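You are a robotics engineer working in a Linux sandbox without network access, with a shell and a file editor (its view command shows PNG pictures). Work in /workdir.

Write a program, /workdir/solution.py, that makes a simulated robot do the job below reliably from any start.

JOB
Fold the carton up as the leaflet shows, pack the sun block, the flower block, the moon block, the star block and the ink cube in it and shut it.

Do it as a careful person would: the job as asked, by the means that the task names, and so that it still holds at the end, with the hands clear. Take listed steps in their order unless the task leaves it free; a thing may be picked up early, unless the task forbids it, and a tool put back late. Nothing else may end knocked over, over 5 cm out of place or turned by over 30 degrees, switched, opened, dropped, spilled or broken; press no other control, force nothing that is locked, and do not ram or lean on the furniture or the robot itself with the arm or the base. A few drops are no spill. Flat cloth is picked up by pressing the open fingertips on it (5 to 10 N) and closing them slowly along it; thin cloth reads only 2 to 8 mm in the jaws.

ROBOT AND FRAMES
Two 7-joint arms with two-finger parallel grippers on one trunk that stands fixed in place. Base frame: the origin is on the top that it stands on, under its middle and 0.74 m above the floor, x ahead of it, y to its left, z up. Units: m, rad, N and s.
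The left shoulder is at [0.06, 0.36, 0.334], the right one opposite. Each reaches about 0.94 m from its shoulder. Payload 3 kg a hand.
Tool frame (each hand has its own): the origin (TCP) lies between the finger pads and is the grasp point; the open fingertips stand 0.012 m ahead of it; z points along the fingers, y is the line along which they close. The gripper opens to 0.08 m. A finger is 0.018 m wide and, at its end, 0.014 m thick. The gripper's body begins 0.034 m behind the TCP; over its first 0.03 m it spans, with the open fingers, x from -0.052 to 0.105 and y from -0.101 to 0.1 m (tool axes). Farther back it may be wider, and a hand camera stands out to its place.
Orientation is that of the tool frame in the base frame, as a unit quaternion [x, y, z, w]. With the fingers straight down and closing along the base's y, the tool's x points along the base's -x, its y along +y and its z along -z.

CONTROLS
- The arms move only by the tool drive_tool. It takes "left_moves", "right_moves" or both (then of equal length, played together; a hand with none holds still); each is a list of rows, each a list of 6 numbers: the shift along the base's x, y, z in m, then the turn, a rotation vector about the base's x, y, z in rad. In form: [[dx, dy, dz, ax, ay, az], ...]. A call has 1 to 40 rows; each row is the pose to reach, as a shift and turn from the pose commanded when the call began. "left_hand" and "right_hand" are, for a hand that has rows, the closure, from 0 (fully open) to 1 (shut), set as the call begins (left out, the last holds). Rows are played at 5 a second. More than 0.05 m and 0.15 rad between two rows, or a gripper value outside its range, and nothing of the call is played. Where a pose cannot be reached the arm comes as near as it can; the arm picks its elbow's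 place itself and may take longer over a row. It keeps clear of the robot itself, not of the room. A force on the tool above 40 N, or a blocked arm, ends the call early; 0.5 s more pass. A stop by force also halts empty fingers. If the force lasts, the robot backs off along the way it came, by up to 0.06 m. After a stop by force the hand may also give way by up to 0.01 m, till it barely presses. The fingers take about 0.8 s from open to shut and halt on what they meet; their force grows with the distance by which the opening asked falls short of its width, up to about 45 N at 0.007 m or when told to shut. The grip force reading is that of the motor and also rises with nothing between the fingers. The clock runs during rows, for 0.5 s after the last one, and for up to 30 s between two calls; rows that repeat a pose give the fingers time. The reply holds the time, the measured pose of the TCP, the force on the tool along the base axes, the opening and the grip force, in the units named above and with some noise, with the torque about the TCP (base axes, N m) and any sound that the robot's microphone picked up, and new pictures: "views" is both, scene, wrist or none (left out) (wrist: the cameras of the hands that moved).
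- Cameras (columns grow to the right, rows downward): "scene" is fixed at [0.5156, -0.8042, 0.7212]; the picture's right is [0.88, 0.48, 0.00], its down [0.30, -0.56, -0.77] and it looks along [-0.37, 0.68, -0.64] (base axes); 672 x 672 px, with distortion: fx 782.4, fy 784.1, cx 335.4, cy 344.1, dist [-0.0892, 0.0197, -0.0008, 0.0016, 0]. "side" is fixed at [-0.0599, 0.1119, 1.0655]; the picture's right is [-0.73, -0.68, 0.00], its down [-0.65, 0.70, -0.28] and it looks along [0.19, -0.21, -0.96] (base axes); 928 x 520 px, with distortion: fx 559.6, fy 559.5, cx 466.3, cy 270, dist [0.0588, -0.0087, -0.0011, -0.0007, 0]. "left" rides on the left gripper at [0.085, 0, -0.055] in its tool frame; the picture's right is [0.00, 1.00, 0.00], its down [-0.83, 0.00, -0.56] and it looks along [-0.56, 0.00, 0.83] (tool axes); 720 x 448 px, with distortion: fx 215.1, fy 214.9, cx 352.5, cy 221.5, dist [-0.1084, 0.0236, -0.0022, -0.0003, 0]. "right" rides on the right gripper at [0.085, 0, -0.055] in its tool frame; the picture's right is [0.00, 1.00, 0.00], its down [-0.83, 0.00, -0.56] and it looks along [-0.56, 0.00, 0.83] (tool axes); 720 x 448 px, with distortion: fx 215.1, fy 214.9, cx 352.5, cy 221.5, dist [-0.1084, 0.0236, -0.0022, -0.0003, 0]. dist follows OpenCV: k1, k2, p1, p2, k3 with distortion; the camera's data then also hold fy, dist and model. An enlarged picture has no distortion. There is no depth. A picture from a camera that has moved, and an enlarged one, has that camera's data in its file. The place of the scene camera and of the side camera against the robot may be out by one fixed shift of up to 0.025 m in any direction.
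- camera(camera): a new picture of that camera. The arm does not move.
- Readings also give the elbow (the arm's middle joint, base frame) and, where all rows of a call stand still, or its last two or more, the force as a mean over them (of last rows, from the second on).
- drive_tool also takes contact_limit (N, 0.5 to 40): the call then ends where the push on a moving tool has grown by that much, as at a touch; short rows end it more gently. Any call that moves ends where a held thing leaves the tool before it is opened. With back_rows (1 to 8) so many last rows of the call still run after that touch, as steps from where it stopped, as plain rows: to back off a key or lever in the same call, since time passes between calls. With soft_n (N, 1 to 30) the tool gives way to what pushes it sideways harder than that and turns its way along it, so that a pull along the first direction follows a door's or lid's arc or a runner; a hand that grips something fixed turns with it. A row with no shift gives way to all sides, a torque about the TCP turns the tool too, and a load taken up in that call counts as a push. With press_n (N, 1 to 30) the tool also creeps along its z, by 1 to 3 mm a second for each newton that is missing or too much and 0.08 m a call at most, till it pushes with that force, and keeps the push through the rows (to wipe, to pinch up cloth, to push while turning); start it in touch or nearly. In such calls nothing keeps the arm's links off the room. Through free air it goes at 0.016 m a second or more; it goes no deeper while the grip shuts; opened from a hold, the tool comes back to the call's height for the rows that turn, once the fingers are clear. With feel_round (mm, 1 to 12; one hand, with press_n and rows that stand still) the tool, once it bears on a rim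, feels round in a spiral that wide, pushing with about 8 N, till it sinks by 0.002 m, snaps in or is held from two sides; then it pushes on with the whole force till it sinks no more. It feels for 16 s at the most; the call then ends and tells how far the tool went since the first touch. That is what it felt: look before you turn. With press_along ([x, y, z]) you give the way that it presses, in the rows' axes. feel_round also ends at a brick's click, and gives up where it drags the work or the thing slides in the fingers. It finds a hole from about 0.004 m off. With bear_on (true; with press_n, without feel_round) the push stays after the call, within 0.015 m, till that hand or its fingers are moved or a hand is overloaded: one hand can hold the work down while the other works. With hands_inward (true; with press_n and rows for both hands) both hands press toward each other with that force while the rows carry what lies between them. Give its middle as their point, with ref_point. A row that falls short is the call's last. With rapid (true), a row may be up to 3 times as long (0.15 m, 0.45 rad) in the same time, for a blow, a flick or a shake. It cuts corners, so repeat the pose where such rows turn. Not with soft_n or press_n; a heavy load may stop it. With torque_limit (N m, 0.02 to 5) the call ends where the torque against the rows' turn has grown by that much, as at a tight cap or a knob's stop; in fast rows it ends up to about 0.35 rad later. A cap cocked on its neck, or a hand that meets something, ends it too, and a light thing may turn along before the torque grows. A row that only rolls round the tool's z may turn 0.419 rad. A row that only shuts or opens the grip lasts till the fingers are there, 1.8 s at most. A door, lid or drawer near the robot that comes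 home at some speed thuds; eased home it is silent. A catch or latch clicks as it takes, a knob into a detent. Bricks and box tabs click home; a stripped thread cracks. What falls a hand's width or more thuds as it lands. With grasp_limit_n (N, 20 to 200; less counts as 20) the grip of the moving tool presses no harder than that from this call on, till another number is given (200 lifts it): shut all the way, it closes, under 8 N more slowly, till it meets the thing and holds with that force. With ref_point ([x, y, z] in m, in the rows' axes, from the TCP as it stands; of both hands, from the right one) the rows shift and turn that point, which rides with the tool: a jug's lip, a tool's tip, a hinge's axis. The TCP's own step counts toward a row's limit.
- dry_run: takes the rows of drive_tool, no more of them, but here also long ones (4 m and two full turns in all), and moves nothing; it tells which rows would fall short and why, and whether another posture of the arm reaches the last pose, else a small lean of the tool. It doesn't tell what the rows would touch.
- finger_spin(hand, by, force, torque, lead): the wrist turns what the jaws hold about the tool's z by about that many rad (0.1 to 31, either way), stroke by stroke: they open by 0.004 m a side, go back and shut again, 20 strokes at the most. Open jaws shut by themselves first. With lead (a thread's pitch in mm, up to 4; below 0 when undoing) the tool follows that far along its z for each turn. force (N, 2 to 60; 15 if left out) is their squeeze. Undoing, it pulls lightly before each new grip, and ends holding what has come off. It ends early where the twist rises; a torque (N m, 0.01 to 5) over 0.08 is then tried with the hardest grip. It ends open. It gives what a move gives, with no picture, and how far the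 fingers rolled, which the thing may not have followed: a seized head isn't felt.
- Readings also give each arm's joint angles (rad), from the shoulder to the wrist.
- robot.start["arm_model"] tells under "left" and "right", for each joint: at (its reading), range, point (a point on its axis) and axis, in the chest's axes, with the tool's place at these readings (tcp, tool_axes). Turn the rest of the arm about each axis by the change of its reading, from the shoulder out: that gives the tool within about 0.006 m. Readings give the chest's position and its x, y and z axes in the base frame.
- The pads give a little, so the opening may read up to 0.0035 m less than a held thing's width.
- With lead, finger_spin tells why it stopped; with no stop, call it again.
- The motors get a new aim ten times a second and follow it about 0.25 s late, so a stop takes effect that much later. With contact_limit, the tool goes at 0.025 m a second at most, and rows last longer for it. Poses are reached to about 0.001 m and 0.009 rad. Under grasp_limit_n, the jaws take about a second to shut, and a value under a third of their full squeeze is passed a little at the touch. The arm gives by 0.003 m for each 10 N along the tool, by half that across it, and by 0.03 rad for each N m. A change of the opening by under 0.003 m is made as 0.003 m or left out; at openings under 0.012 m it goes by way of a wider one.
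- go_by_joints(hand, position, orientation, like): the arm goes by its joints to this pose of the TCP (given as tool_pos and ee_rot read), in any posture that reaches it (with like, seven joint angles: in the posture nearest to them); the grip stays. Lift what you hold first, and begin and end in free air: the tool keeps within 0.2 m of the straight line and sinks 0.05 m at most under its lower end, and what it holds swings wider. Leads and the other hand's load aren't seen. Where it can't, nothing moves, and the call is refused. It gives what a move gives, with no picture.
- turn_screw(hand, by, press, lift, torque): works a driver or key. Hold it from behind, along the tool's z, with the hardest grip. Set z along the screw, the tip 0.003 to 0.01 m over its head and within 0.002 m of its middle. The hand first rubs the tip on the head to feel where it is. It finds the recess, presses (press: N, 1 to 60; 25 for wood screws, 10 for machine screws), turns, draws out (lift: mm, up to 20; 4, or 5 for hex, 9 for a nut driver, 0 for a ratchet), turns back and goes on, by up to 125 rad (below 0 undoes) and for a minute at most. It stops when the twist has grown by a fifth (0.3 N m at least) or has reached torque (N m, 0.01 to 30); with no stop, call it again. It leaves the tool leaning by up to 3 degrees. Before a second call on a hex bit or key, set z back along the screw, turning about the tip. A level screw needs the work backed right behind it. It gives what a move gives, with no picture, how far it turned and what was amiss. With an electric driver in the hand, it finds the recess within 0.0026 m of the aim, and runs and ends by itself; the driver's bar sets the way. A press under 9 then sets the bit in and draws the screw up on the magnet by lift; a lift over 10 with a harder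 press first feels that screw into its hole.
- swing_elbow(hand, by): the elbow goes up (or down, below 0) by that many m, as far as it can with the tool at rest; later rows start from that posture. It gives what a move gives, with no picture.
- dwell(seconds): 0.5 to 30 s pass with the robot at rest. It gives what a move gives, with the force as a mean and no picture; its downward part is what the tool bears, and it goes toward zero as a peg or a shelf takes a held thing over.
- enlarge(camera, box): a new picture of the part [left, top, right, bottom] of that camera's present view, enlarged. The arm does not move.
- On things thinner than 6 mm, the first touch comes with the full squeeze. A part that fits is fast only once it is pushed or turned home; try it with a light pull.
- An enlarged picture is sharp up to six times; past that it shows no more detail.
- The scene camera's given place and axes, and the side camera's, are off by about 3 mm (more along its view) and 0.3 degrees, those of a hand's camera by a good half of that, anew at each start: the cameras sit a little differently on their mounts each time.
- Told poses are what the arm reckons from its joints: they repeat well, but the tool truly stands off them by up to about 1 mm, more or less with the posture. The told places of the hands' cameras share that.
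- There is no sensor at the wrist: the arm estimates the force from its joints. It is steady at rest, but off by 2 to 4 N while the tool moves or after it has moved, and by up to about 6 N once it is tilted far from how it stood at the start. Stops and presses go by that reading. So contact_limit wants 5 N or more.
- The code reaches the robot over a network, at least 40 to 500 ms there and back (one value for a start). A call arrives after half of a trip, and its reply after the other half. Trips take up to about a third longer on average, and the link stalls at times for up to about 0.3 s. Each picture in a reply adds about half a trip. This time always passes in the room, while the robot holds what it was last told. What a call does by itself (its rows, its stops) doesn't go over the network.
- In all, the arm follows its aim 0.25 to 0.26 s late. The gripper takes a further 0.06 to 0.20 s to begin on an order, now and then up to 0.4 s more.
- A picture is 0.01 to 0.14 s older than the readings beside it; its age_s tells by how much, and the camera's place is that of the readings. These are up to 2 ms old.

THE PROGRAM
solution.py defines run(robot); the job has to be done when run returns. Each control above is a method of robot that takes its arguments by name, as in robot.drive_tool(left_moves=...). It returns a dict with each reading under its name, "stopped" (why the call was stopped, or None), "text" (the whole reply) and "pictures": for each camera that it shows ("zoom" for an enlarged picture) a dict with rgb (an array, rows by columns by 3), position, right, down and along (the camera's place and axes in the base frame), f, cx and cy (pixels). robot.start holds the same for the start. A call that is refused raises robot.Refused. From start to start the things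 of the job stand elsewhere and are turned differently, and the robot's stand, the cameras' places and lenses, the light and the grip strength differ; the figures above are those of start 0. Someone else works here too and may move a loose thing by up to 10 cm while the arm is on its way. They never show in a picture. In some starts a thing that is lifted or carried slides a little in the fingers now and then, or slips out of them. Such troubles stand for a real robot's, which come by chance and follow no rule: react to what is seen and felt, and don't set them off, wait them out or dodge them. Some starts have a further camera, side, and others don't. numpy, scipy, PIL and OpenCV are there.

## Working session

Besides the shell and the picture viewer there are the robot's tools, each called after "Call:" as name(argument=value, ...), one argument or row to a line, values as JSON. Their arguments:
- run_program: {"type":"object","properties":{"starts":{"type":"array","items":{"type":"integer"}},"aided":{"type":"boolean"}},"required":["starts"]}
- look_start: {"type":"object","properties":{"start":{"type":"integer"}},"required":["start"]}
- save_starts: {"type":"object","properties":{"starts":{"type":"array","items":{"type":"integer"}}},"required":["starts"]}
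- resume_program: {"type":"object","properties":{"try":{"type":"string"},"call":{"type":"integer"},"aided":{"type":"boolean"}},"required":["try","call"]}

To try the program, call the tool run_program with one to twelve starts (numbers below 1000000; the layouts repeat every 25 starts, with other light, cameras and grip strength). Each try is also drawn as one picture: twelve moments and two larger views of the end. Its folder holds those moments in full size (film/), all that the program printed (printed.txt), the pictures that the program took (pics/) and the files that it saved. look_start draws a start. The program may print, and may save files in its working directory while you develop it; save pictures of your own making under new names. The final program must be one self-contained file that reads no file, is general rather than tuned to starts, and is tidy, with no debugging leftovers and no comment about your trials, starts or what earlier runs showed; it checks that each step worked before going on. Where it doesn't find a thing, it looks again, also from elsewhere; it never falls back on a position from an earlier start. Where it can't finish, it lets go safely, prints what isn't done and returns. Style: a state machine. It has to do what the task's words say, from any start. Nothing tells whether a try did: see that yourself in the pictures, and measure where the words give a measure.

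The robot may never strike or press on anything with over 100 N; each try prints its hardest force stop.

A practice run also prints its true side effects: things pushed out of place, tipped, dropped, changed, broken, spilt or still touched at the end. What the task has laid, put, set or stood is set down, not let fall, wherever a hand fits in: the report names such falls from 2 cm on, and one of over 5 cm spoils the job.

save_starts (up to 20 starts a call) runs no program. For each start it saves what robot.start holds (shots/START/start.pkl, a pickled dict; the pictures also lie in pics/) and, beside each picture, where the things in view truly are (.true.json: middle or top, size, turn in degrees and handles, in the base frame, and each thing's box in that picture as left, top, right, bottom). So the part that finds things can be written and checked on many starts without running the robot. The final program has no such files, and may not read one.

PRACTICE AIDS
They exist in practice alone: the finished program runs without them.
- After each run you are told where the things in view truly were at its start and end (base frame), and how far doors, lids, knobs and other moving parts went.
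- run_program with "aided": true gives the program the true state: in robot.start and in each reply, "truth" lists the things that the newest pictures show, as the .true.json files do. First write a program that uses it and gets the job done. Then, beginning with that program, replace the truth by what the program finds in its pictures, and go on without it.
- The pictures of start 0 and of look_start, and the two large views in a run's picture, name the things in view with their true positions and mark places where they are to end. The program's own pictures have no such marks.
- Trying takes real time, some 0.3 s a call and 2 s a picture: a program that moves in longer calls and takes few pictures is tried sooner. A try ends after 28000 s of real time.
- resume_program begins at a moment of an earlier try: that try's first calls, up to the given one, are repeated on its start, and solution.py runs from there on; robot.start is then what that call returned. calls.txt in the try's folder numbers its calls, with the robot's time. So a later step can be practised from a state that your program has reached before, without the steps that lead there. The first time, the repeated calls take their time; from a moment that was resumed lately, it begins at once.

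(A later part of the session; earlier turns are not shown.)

```bash
cd /workdir; ls; ls src dev; wc -l src/*; cat mk; cat src/a_base.py
```

```text
__pycache__
bak
chk.py
dev
fk
lg
lw
mk
mont.py
mz.py
parts.py
pics
r1.py
rect.py
runs
shots
solution.py
src
start0
sub.py
tape.py
tm.py
top.py
truths.py
v
dev:
aik.py
an1.py
box.py
data.py
e1.py
e10.py
e11.py
e12.py
e13.py
e14.py
e15.py
e16.py
e17.py
e18.py
e19.py
e2.py
e20.py
e21.py
e22.py
e23.py
e24.py
e3.py
e4.py
e5.py
e6.py
e7.py
e8.py
e9.py
fake.py
fake2.py
kin.py
lib0.py
p1.py
pics.pkl
plan.py
plan2.py
replay.py
rob.py
s1.py
s2.py
s3.py
s4.py
s5.py
s6.py
sim.py
st.py
t.py
t1.py
t10.py
t11.py
t12.py
t13.py
t2.py
t3.py
t4.py
t5.py
t6.py
t7.py
t8.py
t9.py
vl.py

src:
a_base.py
b_view.py
c2_eyes.py
c_model.py
d_steps.py
e_job.py
z_dev.py
  258 src/a_base.py
  182 src/b_view.py
   77 src/c2_eyes.py
  202 src/c_model.py
  409 src/d_steps.py
  153 src/e_job.py
   75 src/z_dev.py
 1356 total
#!/bin/bash
# mk [run call] : practice build
cd /workdir
if [ -n "$1" ]; then R="('$(ls -d /workdir/runs/$1*)/tape.pkl',$2)"; else R=None; fi
(cat src/a_base.py src/b_view.py src/c_model.py src/c2_eyes.py src/d_steps.py src/e_job.py; echo "_RESUME=$R"; cat src/z_dev.py) > solution.py
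python3 -m py_compile solution.py && echo ok $R
"""Folds a mailer carton, packs five blocks in it and shuts it.

Lengths are in mm and angles in degrees. All work is planned with the lid lying
toward the right arm; where it lies the other way, the whole scene is mirrored.

Carton axes: the origin is the middle of the base, v runs toward the lid and u
along the hinges of the front and the back. "Near" is the side wall at +u, which
faces the robot, and "far" is the one at -u.
"""
from collections import Counter, namedtuple

import cv2
import numpy as np
from scipy.spatial.transform import Rotation

UP = np.array([0.0, 0.0, 1.0])
HANDS = ("left", "right")
ARM_BASE = {"left": np.array([60.0, 360.0]), "right": np.array([60.0, -360.0])}
TIP = 13.1          # the fingertips stand this far ahead of the TCP
FINGER = 9.5        # half the width of a finger
FINGER_END = 14.0   # thickness of a finger at its end
FULLY_OPEN = 80.0

# Joint angles from which a move keeps clear of the other arm, the mast and the joints' limits.
POSTURES = {
    "squeeze near": [1.0, 0.2, 0.4, 2.4, -0.15, 0.6, 1.55],
    "squeeze far": [0.0, -0.1, 0.6, 2.7, 0.1, 0.5, 0.5],
    "hold lid": [0.2, -0.35, 0.6, 3.0, 0.45, 0.5, -1.2],
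    "hold front": [0.3, -0.3, 0.6, 3.0, 0.4, 0.5, -1.35],
    "near front ear": [1.8, -0.25, -0.5, 2.9, -0.35, 0.7, 1.35],
    "near back ear": [0.55, -0.4, 0.8, 2.9, 0.1, 0.9, 1.2],
    "hold wall": [0.8, 0.0, 0.0, 2.7, 1.1, 0.4, -2.0],
    "raise front": [1.2, -0.1, -0.4, 2.9, 0.6, 0.2, -1.3],
    "roll front": [1.5, 0.0, -0.4, 2.9, 0.2, 0.2, 0.9],
    "rock": [0.2, 0.5, 0.9, 2.2, -0.7, 1.3, -0.2],
    "flap": [1.0, -0.6, -0.7, 2.9, -0.6, 0.8, 0.5],
    "pick": [0.3, 0.35, 1.1, 2.2, -0.45, 0.85, 0.05],
    "lid": [-0.3, -0.5, 1.0, 2.8, 0.6, 0.7, -1.6],
    "stop": [0.3, -0.1, 0.5, 2.7, 0.4, 0.4, -0.9],
    "tuck": [0.6, 0.1, 0.4, 2.9, 0.3, 0.0, -0.6],
}

Pose = namedtuple("Pose", "position axes")


class Trouble(Exception):
    """A step cannot go on as planned."""


# ---------------------------------------------------------------- geometry

def sin(degrees):
    return np.sin(np.radians(degrees))


def cos(degrees):
    return np.cos(np.radians(degrees))


def bearing(vector):
    return np.degrees(np.arctan2(vector[1], vector[0]))


def wrapped(degrees, period=360):
    return (degrees + period / 2) % period - period / 2


def turn(axis, degrees):
    axis = np.asarray(axis, float)
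    return cv2.Rodrigues(axis / np.linalg.norm(axis) * np.radians(degrees))[0]


def down(azimuth, lean=0.0, toward=None):
    """Tool axes with the fingers down and the camera toward an azimuth; the wrist may lean toward another."""
    toward = azimuth if toward is None else toward
    upright = turn(UP, azimuth) @ np.diag([1.0, -1.0, -1.0])
    return turn([-sin(toward), cos(toward), 0], lean) @ upright


def upright(x, y, z, azimuth):
    return Pose(np.array([x, y, z], float), down(azimuth))


def raised(pose, by):
    return Pose(pose.position + by * UP, pose.axes)


class Place(namedtuple("Place", "x y yaw")):
    """Where a thing lies on the table, and with that its own axes u, v, z."""

    @property
    def axes(self):
        return turn(UP, self.yaw)

    def point(self, local):
        return np.asarray(local, float) @ self.axes.T + [self.x, self.y, 0.0]

    def local(self, point):
        return (np.asarray(point, float) - [self.x, self.y, 0.0]) @ self.axes

    def tool(self, local, azimuth, lean=0.0, toward=None, touch=(0.0, 0.0)):
        """The pose that brings the point `touch` (tool x, y) of the fingertips to a point of the thing."""
        axes = down(self.yaw + azimuth, lean, None if toward is None else self.yaw + toward)
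        return Pose(self.point(local) - axes @ [*touch, TIP], axes)

    def near(self, other, distance, angle):
        return np.hypot(self.x - other.x, self.y - other.y) < distance and abs(wrapped(self.yaw - other.yaw)) < angle


# ---------------------------------------------------------------- the robot

class Arms:
    """The robot in mm and degrees, seen in a mirror if `mirrored` is set."""

    REST = {"left": upright(380, 300, 330, 170), "right": upright(350, -480, 330, 170)}
    CLEAR = 140.0   # above this height a hand may swing by its joints

    def __init__(self, robot):
        self.robot = robot
        self.reply = robot.start
        self.mirrored = False
        self.aim = {hand: self.pose(hand) for hand in HANDS}

    def mirror(self):
        self.mirrored = not self.mirrored
        self.aim = {hand: self.pose(hand) for hand in HANDS}

    def _real(self, hand):
        return HANDS[1 - HANDS.index(hand)] if self.mirrored else hand

    @property
    def _flip(self):
        return np.diag([1.0, -1.0 if self.mirrored else 1.0, 1.0])

    def pose(self, hand):
        name, flip = self._real(hand), self._flip
        axes = Rotation.from_quat(self.reply[name + "_ee_rot"]).as_matrix()
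        return Pose(flip @ self.reply[name + "_tool_pos"] * 1000, flip @ axes @ flip)

    def opening(self, hand):
        return self.reply[self._real(hand) + "_opening"] * 1000

    def force(self, hand):
        return self._flip @ self.reply[self._real(hand) + "_wrist_force"]

    def go(self, left=None, right=None, step=30.0, hold=0, opening=None, swivel=7.5, **options):
        """Moves one hand or both in straight lines through a pose or a list of poses.

        A row is `step` long and turns by `swivel` at the most, and `hold` rows stand still at the end.
        Returns False if a contact_limit ended the move.
        """
        ways = {hand: way if isinstance(way, list) else [way]
                for hand, way in zip(HANDS, (left, right)) if way is not None}
        rows = self._rows(ways, step, swivel)
        rows += rows[-1:] * hold
        flip = self._flip
        while rows:
            batch, rows = rows[:40], rows[40:]
            call = dict(options)
            for hand in ways:
                start = self.aim[hand]
                call[self._real(hand) + "_moves"] = [
                    [*(flip @ (row[hand].position - start.position) / 1000).tolist(),
                     *Rotation.from_matrix(flip @ row[hand].axes @ start.axes.T @ flip).as_rotvec().tolist()]
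                    for row in batch]
                if opening and hand in opening:
                    call[self._real(hand) + "_hand"] = 1 - float(opening[hand]) / FULLY_OPEN
            self.reply = self.robot.drive_tool(**call)
            stopped, short = self.reply["stopped"], "out of reach" in self.reply["text"]
            self.aim.update({hand: self.pose(hand) for hand in ways} if stopped or short else batch[-1])
            if short:
                raise Trouble("a pose was out of reach")
            if stopped and "left the tool" in stopped:
                return self.go(**{hand: way[-1] for hand, way in ways.items()}, step=step, hold=hold)
            if stopped and "contact_limit" in options:
                return False
            if stopped:
                raise Trouble(stopped)
        return True

    def _rows(self, ways, step, swivel):
        rows, last = [], {hand: self.aim[hand] for hand in ways}
        for index in range(max(map(len, ways.values()))):
            goal = {hand: way[min(index, len(way) - 1)] for hand, way in ways.items()}
            shift = {hand: goal[hand].position - last[hand].position for hand in ways}
            twist = {hand: Rotation.from_matrix(goal[hand].axes @ last[hand].axes.T).as_rotvec() for hand in ways}
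            count = max(1, *(np.linalg.norm(shift[hand]) / step for hand in ways),
                        *(np.degrees(np.linalg.norm(twist[hand])) / swivel for hand in ways))
            for share in np.linspace(0, 1, int(np.ceil(count - 1e-6)) + 1)[1:]:
                rows.append({hand: Pose(last[hand].position + share * shift[hand],
                                        Rotation.from_rotvec(share * twist[hand]).as_matrix() @ last[hand].axes)
                             for hand in ways})
            last = goal
        return rows

    def move(self, hand, way, opening=None, **options):
        return self.go(**{hand: way}, opening=None if opening is None else {hand: opening}, **options)

    def jaws(self, hand, opening):
        """Sets the fingers, waits for them and returns the opening that they reached."""
        self.move(hand, self.aim[hand], opening, hold=4)
        return self.opening(hand)

    def swing(self, hand, pose, posture=None):
        """Goes to a pose in free air by the joints, with the elbow straight up unless a posture is named."""
        side = 1 if hand == "right" else -1
        heading = bearing(pose.position[:2] - ARM_BASE[hand])
        roll = wrapped(side * (heading - bearing(pose.axes[:, 0]) + 180) + 45) - 45
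        like = POSTURES[posture] if posture else np.radians([side * heading, 0, 0, 145, 0, 40, roll]).tolist()
        flip = self._flip
        self.reply = self.robot.go_by_joints(
            hand=self._real(hand), position=(flip @ pose.position / 1000).tolist(),
            orientation=Rotation.from_matrix(flip @ pose.axes @ flip).as_quat().tolist(), like=like)
        if self.reply["stopped"]:
            self.aim[hand] = self.pose(hand)
            raise Trouble(self.reply["stopped"])
        self.aim[hand] = pose

    def rise(self, hand, height=CLEAR):
        lack = height - self.aim[hand].position[2]
        if lack > 5:
            self.move(hand, raised(self.aim[hand], lack), step=40)

    def arrive(self, hand, pose, opening=None, posture=None):
        """Comes down to a pose from above."""
        self.rise(hand)
        self.swing(hand, raised(pose, max(0.0, self.CLEAR - pose.position[2])), posture)
        self.move(hand, pose, opening, hold=2)

    def rest(self, *hands):
        for hand in hands:
            if np.linalg.norm(self.aim[hand].position - self.REST[hand].position) > 5:
                self.rise(hand)
                self.swing(hand, self.REST[hand])

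    def park_left(self):
        """Swings the left arm far aside, which leaves the whole table to the right one."""
        self.rest("left")
        self.swing("left", upright(20, 680, 360, 270))

    def wait(self, seconds):
        self.reply = self.robot.dwell(seconds=seconds)

    def picture(self, hand, points=None):
        """A picture of a hand's camera, enlarged on some points if they are given."""
        name = self._real(hand)
        if points is None:
            return View(self.robot.camera(camera=name)["pictures"][name], self._flip)
        whole = View(self.robot.start["pictures"][name], self._flip, self.pose(hand))
        height, width = whole.rgb.shape[:2]
        pixels = np.clip(whole.project(points), 0, [width, height])
        low, high = pixels.min(0), pixels.max(0)
        half = np.array([width, height]) / 2 * max(0.2, *((high - low) / [width, height]))
        middle = np.clip((low + high) / 2, half, [width, height] - half)
        box = np.r_[middle - half, middle + half].round().astype(int).tolist()
        return View(self.robot.enlarge(camera=name, box=box)["pictures"]["zoom"], self._flip)
```

```bash
cd /workdir; cat src/b_view.py src/c_model.py
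```

```text
# ---------------------------------------------------------------- pictures

class View:
    """A picture and the camera that took it."""

    FINGERTIPS = 0.27   # slope, in the camera's axes, below which the hand is in the picture

    def __init__(self, picture, flip=np.eye(3), shift=np.zeros(3)):
        self.rgb = picture["rgb"]
        self.focal = np.array([picture["f"], picture.get("fy", picture["f"])])
        self.centre = np.array([picture["cx"], picture["cy"]]) - 0.5
        self.distortion = picture.get("dist", np.zeros(5))
        self.axes = flip @ np.array([picture[key] for key in ("right", "down", "along")]).T
        self.position = flip @ picture["position"] * 1000 + self.axes @ shift

    def project(self, points):
        """Pixels of points; those behind the camera or far to its side land outside the picture."""
        seen = (np.asarray(points, float) - self.position) @ self.axes
        depth = np.maximum(seen[..., 2], 0.35 * np.hypot(seen[..., 0], seen[..., 1]) + 1e-6)
        x, y = seen[..., 0] / depth, seen[..., 1] / depth
        k1, k2, p1, p2, k3 = self.distortion
        r2 = x * x + y * y
        gain = 1 + r2 * (k1 + r2 * (k2 + r2 * k3))
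        bent = np.stack([x * gain + 2 * p1 * x * y + p2 * (r2 + 2 * x * x),
                         y * gain + 2 * p2 * x * y + p1 * (r2 + 2 * y * y)], -1)
        return bent * self.focal + self.centre


def mount_error(view, pose, opening):
    """How far a hand's camera sits from its told place, in its own axes, judged by the dark finger pads in its picture."""
    width, tip, heel = 9.2, 8.9, -5.7
    rim = np.array([(width, z, 1, 0) for z in np.linspace(heel + 1, tip - 1, 10)]
                   + [(y, z, 0, np.sign(z)) for y in np.linspace(2, width - 1, 6) for z in (tip, heel)])
    inside, outside = (np.array([[9.3, side * (opening / 2 + y), z] for side in (1, -1) for y, z in rim[:, :2] + by * rim[:, 2:]])
                       @ pose.axes.T + pose.position for by in (-0.6, 0.6))
    light = blurred(np.log(view.rgb.mean(2) + 4), 0.7)

    def contrast(shift):
        dark, bright = (sampled(light, view.project(points - view.axes @ shift)) for points in (inside, outside))
        return np.clip(bright - dark, -0.1, 0.8).sum()

    tries = np.mgrid[-5:6, -5:6, -6:7:2].reshape(3, -1).T
    return climbed(contrast, max(tries, key=contrast), np.diag([0.5, 0.5, 1.0]), 3)


# Points on the edges of a thing, in its own axes. `along` runs along the edge, with the yellower side on its right.
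# The columns of `weights` tell how much a point counts as a step in yellowness, as any edge, and as cut flutes.
Marks = namedtuple("Marks", "points along weights")


def marks_along(corners, weights, spacing=5.0):
    points, along = [], []
    for start, end in zip(np.array(corners[:-1], float), np.array(corners[1:], float)):
        count = max(1, round(np.linalg.norm(end - start) / spacing))
        points += [start + (end - start) * (index + 0.5) / count for index in range(count)]
        along += [(end - start) / np.linalg.norm(end - start)] * count
    return Marks(np.array(points), np.array(along), np.tile(weights, (len(points), 1)))


def blurred(image, sigma):
    return cv2.GaussianBlur(image, (0, 0), sigma)


def disc(size):
    return cv2.getStructuringElement(cv2.MORPH_ELLIPSE, (size, size))


def sampled(image, pixels):
    """The values of an image between its pixels; beyond its rim they are those of the rim."""
    pixels = np.clip(pixels, 0, np.array(image.shape[1::-1]) - 1.001)
    (column, row), (x, y) = pixels.astype(int).T, (pixels % 1).T.reshape(2, -1, *[1] * (image.ndim - 2))
    return ((1 - y) * ((1 - x) * image[row, column] + x * image[row, column + 1])
            + y * ((1 - x) * image[row + 1, column] + x * image[row + 1, column + 1]))


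def climbed(score, values, steps, halvings=2):
    """Goes uphill by the given steps, and then by smaller ones."""
    values = np.array(values, float)
    best = score(values)
    for size in 0.5 ** np.arange(halvings + 1):
        moved = True
        while moved:
            moved = False
            for step in np.r_[steps, -steps] * size:
                new = score(values + step)
                if new > best:
                    values, best, moved = values + step, new, True
    return values


class Plan:
    """A picture redrawn as from straight above, with a pixel to the mm at some height, and the edges in it.

    Card is told from the table by its yellowness, log(green / blue), which shadows and the light's colour hardly change.
    """

    def __init__(self, view, around, height=0.0, contrast=1.0):
        self.eye, self.height, self.corner = view.position, height, np.zeros(2)
        bounds = self.pixels(around)
        self.corner = np.floor(bounds.min(0))
        columns, rows = np.ceil(bounds.max(0) - self.corner).astype(int)
        x, y = np.meshgrid(np.arange(columns) + self.corner[0], np.arange(rows) + self.corner[1])
        source = view.project(np.dstack([x, y, np.full_like(x, height)])).astype(np.float32)
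        self.colour = np.log(cv2.remap(view.rgb.astype(np.float32), source, None, cv2.INTER_LINEAR) + 4)
        limit = np.minimum(view.rgb.shape[1::-1], [np.inf, view.centre[1] + view.FINGERTIPS * view.focal[1]]) - 1
        self.seen = cv2.erode(((source > 0) & (source < limit)).all(2).astype(np.uint8), disc(9), borderValue=0)
        self.yellow = self.colour[..., 1] - self.colour[..., 2]
        self.light = self.colour.mean(2)
        self.edges = self._edges(contrast)

    def _edges(self, contrast):
        def slopes(image):
            return np.array([cv2.Sobel(image, -1, 1, 0), cv2.Sobel(image, -1, 0, 1)]) / 8

        # A step in yellowness counts less again if it is far greater than the one sought.
        step = slopes(blurred(self.yellow, 1.2)) / (0.012 * contrast)
        step /= np.hypot(np.hypot(*step), 1) * (1 + (np.hypot(*step) / 4) ** 2)
        edge = slopes(blurred(self.light, 0.8)) / (0.03 * contrast)
        x, y = edge / np.hypot(np.hypot(*edge), 1)

        # Flutes are the only edges whose brightness changes along them as well as across.
        dx, dy = slopes(self.light)
        xx, xy, yy = (blurred(product, 1.3) for product in (dx * dx, dx * dy, dy * dy))
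        weaker, stronger = ((xx + yy + sign * np.hypot(xx - yy, 2 * xy)) / 2 for sign in (-1, 1))
        flutes = np.sqrt(np.maximum(weaker - 0.03 * stronger, 0))
        flutes = flutes / (flutes + 0.08)
        return np.dstack([*step, x * x - y * y, 2 * x * y, 3 * (flutes - blurred(flutes, 6))]) * self.seen[..., None]

    def _scale(self, points):
        return (self.eye[2] - self.height) / np.maximum(self.eye[2] - points[..., 2:], 20)

    def pixels(self, points):
        return self.eye[:2] + (points[..., :2] - self.eye[:2]) * self._scale(points) - self.corner

    def _probes(self, marks, place):
        """Where marks fall in the plan, and the pattern of edges that each stands for."""
        points = place.point(marks.points)
        pixels = self.pixels(points)
        along = (self.pixels(points + marks.along @ place.axes.T) - pixels) / self._scale(points)
        length = np.linalg.norm(along, axis=1) + 1e-6
        x, y = along[:, 1] / length, -along[:, 0] / length
        step, edge, dark = marks.weights.T * np.minimum(length, 1)
        pattern = np.c_[step * x, step * y, edge * (x * x - y * y), edge * 2 * x * y, dark]
        return pixels.astype(np.float32), pattern.astype(np.float32), self._scale(points)

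    def support(self, marks, place):
        """How well the picture bears out each mark, and how well it would at best."""
        pixels, pattern, _ = self._probes(marks, place)
        found = sampled(self.edges, pixels)
        return (found * pattern).sum(1), np.linalg.norm(pattern, axis=1) * sampled(self.seen, pixels)

    def score(self, marks, place):
        found, best = self.support(marks, place)
        return found.sum() - 0.1 * best.sum()

    def quality(self, marks, place):
        found, best = self.support(marks, place)
        return found.sum() / max(best.sum(), 0.6 * np.linalg.norm(marks.weights, axis=1).sum())

    def search(self, marks, guess, reach, swing, step=4.0):
        """The place that suits the marks best within `reach` (one value, or x and y) and `swing` degrees of a guess."""
        few = Marks(*(part[::1 + len(marks.points) // 160] for part in marks))
        coarse = np.pad(blurred(self.edges, 0.55 * step), ((1, 1), (1, 1), (0, 0)))
        rows, columns = coarse.shape[:2]
        shifts = [np.arange(-(span // step), span // step + 1, dtype=np.float32) * step for span in np.broadcast_to(reach, 2)]
        lever = np.linalg.norm(few.points[:, :2], axis=1).mean()
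        tried = []
        for yaw in guess.yaw + np.linspace(-swing, swing, 1 + 2 * int(np.radians(swing) * lever / step + 1)):
            pixels, pattern, scale = self._probes(few, guess._replace(yaw=yaw))
            column, row = (np.clip(pixels[:, [axis]] + scale * shifts[axis] + 1.5, 0, size - 1).astype(np.int32)
                           for axis, size in enumerate((columns, rows)))
            found = coarse.reshape(rows * columns, -1).take(row[:, :, None] * columns + column[:, None, :], axis=0)
            scores = (found.reshape(len(pixels), -1, found.shape[-1]) @ pattern[:, :, None]).sum(0).reshape(found.shape[1:3])
            j, i = np.unravel_index(scores.argmax(), scores.shape)
            tried.append((scores.max(), Place(guess.x + shifts[0][i], guess.y + shifts[1][j], yaw)))
        return max((self.refine(marks, place, step / 2) for _, place in sorted(tried)[-5:]), key=lambda place: self.score(marks, place))

    def refine(self, marks, place, step=1.0):
        lever = np.radians(np.linalg.norm(marks.points[:, :2], axis=1).mean())
        return Place(*climbed(lambda values: self.score(marks, Place(*values)), place, np.diag([step, step, step / lever])))


# ---------------------------------------------------------------- the things

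CARD = 3.0
SIDE_HINGE, FRONT_HINGE, BACK_HINGE, WING_HINGE = 81.8, 72.4, 71.5, 78.0
WALL, FRONT_LENGTH, LID, WING = 48.5, 103.6, 133.5, 40.0
NEAR, FAR = 1, -1
SIDE_NAME = {NEAR: "near side", FAR: "far side"}
TRAY = (310.0, 75.0, 10.0)
LEAFLET_WIDTH, LEAFLET_SLOPE, LEAFLET_LEAN = 420.0, 306.0, 30.0
SHUT_FINGERS = np.array([[x * width, y * depth, TIP - height] for x in (1, -1) for y in (1, -1) for height, width, depth in
                         ((0.5, 9.3, 13), (16, 9.5, 14), (21, 10, 18), (26, 10.3, 22), (31, 10.7, 25.5))])

RIM = {"front wall": 89, "wall top": 86, "inner wall": 94, "near side": 89, "far side": 89,
       "near front ear": 90, "far front ear": 90}    # the folds that are fast once the tabs have clicked

Panel = namedtuple("Panel", "parent outward outline")   # the outline begins on the panel's hinge


def panels():
    """The panels of the flat blank, each after the one that it hangs on."""
    def across(parent, start, end, first, last=None):
        last = last or first
        return Panel(parent, (0, np.sign(end - start)), [(-first, start), (first, start), (last, end), (-last, end)])

    lid = BACK_HINGE + 48.9
    found = {"base": across(None, -FRONT_HINGE, BACK_HINGE, SIDE_HINGE),
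             "front wall": across("base", -FRONT_HINGE, -120.9, 83),
             "wall top": across("front wall", -120.9, -127.7, 78.5),
             "inner wall": across("wall top", -127.7, -FRONT_HINGE - FRONT_LENGTH, 77),
             "back wall": across("base", BACK_HINGE, lid, 81.7),
             "lid": across("back wall", lid, lid + LID, WING_HINGE),
             "flap": across("lid", lid + LID, 294, 72, 62)}
    for side, word in ((NEAR, "near"), (FAR, "far")):
        found[f"{word} side"] = Panel("base", (side, 0), [
            (side * u, v) for u, v in ((SIDE_HINGE, -68.5), (SIDE_HINGE, 68.5), (SIDE_HINGE + WALL, 68.5), (SIDE_HINGE + WALL, -68.5))])
        for end, name, tip in ((-1, "front", 128), (1, "back", 125)):
            found[f"{word} {name} ear"] = Panel(f"{word} side", (0, end), [
                (side * u, end * v) for u, v in ((84.7, 68.5), (128.7, 68.5), (128.7, tip - 20), (118.7, tip), (84.7, tip))])
        found[f"{word} wing"] = Panel("lid", (side, 0), [
            (side * (WING_HINGE + height), lid + v) for v, height in
            ((7, 0), (8, 6), (13, 15), (23, 24), (38, 33), (52, WING), (110, WING), (126, 0))])
    return found


class Carton:
    """The carton's place, the angle of each of its folds, and the edges that a camera sees of it."""

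    PANELS = panels()
    HINGES = list(PANELS)[1:]
    ORIGIN = np.array([-140, -190])     # of the map of the flat blank

    def __init__(self):
        self.place = None
        self.angle = dict.fromkeys(self.HINGES, 0.0)
        self.latched = False
        self.map = np.full((2 * 500, 2 * 280), -1, np.int16)
        rims = []
        for index, panel in enumerate(self.PANELS.values()):
            corners = np.array(panel.outline, np.float32)
            cv2.fillPoly(self.map, [np.round(2 * (corners - self.ORIGIN)).astype(np.int32)], index)
            corners = np.c_[corners, np.zeros(len(corners))][::int(np.sign(cv2.contourArea(corners, True)))]
            rims.append(marks_along([*corners, corners[0]], index, 4))
        self.points, self.along, owner = map(np.concatenate, zip(*rims))
        self.owner = owner[:, 0]
        self.outward = np.cross(self.along, UP)
        self.beyond = self._panel_at(self.points + self.outward)
        self.opposite = self._panel_at(self.points + 4 * self.outward)
        self.gap = (self.beyond < 0) & (self.opposite >= 0)

    def _panel_at(self, points):
        column, row = np.moveaxis(np.clip(2 * (points[..., :2] - self.ORIGIN) + 0.5, 0, [559, 999]).astype(int), -1, 0)
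        return self.map[row, column]

    def _frames(self, angle):
        """The axes and origins that take each panel from the flat blank to where it is folded."""
        frames = {None: (np.eye(3), UP * CARD / 2)}
        for name, panel in self.PANELS.items():
            axes, origin = frames[panel.parent]
            fold = turn((panel.outward[1], -panel.outward[0], 0), angle.get(name, 0.0))
            pivot = np.array([*panel.outline[0], 0])
            frames[name] = axes @ fold, origin + axes @ (pivot - fold @ pivot)
        return map(np.array, zip(*list(frames.values())[1:]))

    def marks(self, eye, angle, only=None):
        """The edges (of some panels only) seen from a point in the carton's axes, if the folds stand at these angles."""
        axes, origins = self._frames(angle)
        points, along, outward = (np.einsum("nij,nj->ni", axes[self.owner], part) for part in (self.points, self.along, self.outward))
        points += origins[self.owner]
        faces = axes[self.owner, :, 2]
        sight = (eye - points) / np.linalg.norm(eye - points, axis=1, keepdims=True)
        facing = (faces * sight).sum(1)
        inner, free = np.sign(facing), self.beyond < 0
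        bend = np.arccos(np.clip((faces * axes[self.beyond, :, 2]).sum(1), -1, 1)) * ~free
        crease = ~free & (bend < 0.7) & (facing > 0)
        gap = self.gap & ((faces * axes[self.opposite, :, 2]).sum(1) > 0.95)
        cut = np.clip(1.6 * (outward * sight).sum(1) - 0.3, 0, 1) * (free & ~gap)
        fluted = np.abs(self.along[:, 1]) > 0.3

        level = np.clip(3 * faces[:, 2] - 1.5, 0, 1)
        flutes = cut * fluted
        step = level * ((free & ~gap) - flutes - 0.3 * crease)
        edge = np.minimum(3 * np.abs(facing), 1) * np.where(free, (1 - level + gap) * (0.8 - 0.8 * flutes), 0.3 * np.minimum(bend, 1))
        weights = np.c_[step, np.maximum(edge, 0.7 * (cut - flutes)), 1.5 * flutes]
        outset = -2.2 * crease - inner * CARD / 2 * np.tan(np.minimum(bend, 1.8) / 2)
        points += outset[:, None] * outward + (CARD / 2 * inner * (flutes < 0.4))[:, None] * faces

        # A mark is hidden where the line of sight to it passes through another panel.
        near = (points + sight - origins[:, None]) @ axes
        far = (eye - origins[:, None]) @ axes
        share = near[..., 2:] / (near[..., 2:] - far[..., 2:])
        others = np.where(np.arange(len(axes))[:, None] == self.owner, -2, np.arange(len(axes))[:, None])
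        hidden = (self._panel_at(near + share * (far - near)) == others) & (share[..., 0] > 0) & (share[..., 0] < 1)
        shown = ~hidden.any(0) & (np.abs(weights).sum(1) > 0.05)
        shown &= np.array([only is None or name in only for name in self.PANELS])[self.owner]
        return Marks(points[shown], along[shown], weights[shown])

    def find(self, plan, hinges=(), reach=110, swing=20):
        """Fits the place and the named folds to a plan, and returns the quality of the fit.

        The fine place rests on the firm panels alone, since the others spring back by unknown angles.
        """
        def marks(only=None, **changed):
            return self.marks(self.place.local(plan.eye), self.angle | changed, only)

        def score(name, angle):
            return plan.score(marks(**{name: angle}), self.place) - 0.02 * abs(angle - expected[name])

        expected, firm = dict(self.angle), ["base"]
        for name in self.HINGES:
            if name in RIM and self.latched or self.PANELS[name].parent in firm and abs(expected[name]) < 5 and name not in hinges:
                firm.append(name)
        self.place = plan.search(marks(), self.place, reach, swing)
        self.place = plan.search(marks(firm), self.place, 6, 2, 2.0)
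        for name in sorted(hinges, key=self.HINGES.index):
            step = 1.0 if name in ("back wall", "lid") else 2.5
            best = max(np.arange(0, 125, step), key=lambda angle: score(name, angle))
            self.angle[name] = climbed(lambda values: score(name, values[0]), [best], np.array([[step / 2]]), 1)[0]
        return plan.quality(marks(), self.place)

    def flap_crease(self):
        back, lid = self.angle["back wall"], self.angle["back wall"] + self.angle["lid"]
        return np.array([0, BACK_HINGE + WALL * cos(back) + LID * cos(lid), 1.5 + WALL * sin(back) + LID * sin(lid)])


def block_of(place, u, v, z):
    """The corners of a cuboid of a thing, given by the ranges of its three axes."""
    return place.point([[a, b, c] for a in u for b in v for c in z])


def outline(length, width, height, weights, spacing=5.0):
    return marks_along([(u * length / 2, v * width / 2, height) for u, v in ((1, 1), (-1, 1), (-1, -1), (1, -1), (1, 1))], weights, spacing)


TRAY_MARKS = outline(*TRAY, (1, 0, 0))
LEAFLET_MARKS = marks_along([(up * sin(LEAFLET_LEAN), side * LEAFLET_WIDTH / 2, up * cos(LEAFLET_LEAN))
                             for up, side in ((200, 1), (0, 1), (0, -1), (200, -1))], (1, 0.3, 0))


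BLOCKS = ("sun block", "flower block", "moon block", "star block", "ink cube")
BLOCK_TOP = 23.5


def icon(name, yaw):
    """The picture on top of a block, 1 where it is printed, with a pixel to the mm."""
    size = 41 if name == "ink cube" else 29
    y, x = (np.mgrid[:3 * size, :3 * size] + 0.5) / 3 - size / 2
    radius, angle = np.hypot(x, y), np.degrees(np.arctan2(y, x)) - yaw

    def folded(count):
        part = wrapped(angle, 360 / count)
        return radius * cos(part), np.abs(radius * sin(part))

    along, across = folded({"sun block": 10, "moon block": 1, "ink cube": 4}.get(name, 5))
    printed = {"sun block": (radius < 5.5) | (np.abs(along - 9.4) < 2.2) & (across < 0.9),
               "flower block": (np.hypot(along - 6.7, across) < 4.3) & (radius > 3.3) | (radius < 2.2),
               "moon block": (radius < 11) & (np.hypot(along - 5.2, across) > 9.3),
               "star block": across < (11.7 - along) * 0.35,
               "ink cube": along < 15.5}[name]
    return blurred(cv2.resize(printed.astype(np.float32), (size, size), interpolation=cv2.INTER_AREA), 0.7)


def find_blocks(plan):
    """The blocks that stand upright in a plan, by name."""
    found = {}
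    red = cv2.morphologyEx(plan.colour[..., 0] - plan.colour[..., 1] - plan.yellow, cv2.MORPH_CLOSE, disc(11))
    for name, period in zip(BLOCKS, (36, 72, 360, 72, 90)):
        ink = name == "ink cube"
        image = red if ink else -plan.light - plan.yellow
        window = disc(len(icon(name, 0))).astype(np.float32)
        window /= window.sum()
        spread = np.sqrt(np.maximum(cv2.filter2D(image ** 2, -1, window) - cv2.filter2D(image, -1, window) ** 2, 0.18 ** 2))
        match = np.zeros_like(image)
        for yaw in np.arange(0, period, 9):
            pattern = icon(name, yaw) - (icon(name, yaw) * window).sum()
            match = np.maximum(match, cv2.filter2D(image, -1, pattern * window) / np.sqrt((pattern ** 2 * window).sum()) / spread)
        _, best, _, spot = cv2.minMaxLoc(match * plan.seen)
        if best > 0.0:
            rim = outline(30, 30, plan.height, (0.7 if ink else -0.3, 1, 0), 3)
            found[name] = plan.search(rim, Place(*(spot + plan.corner), 0), 1, 45, 1.0), best
    return found
```

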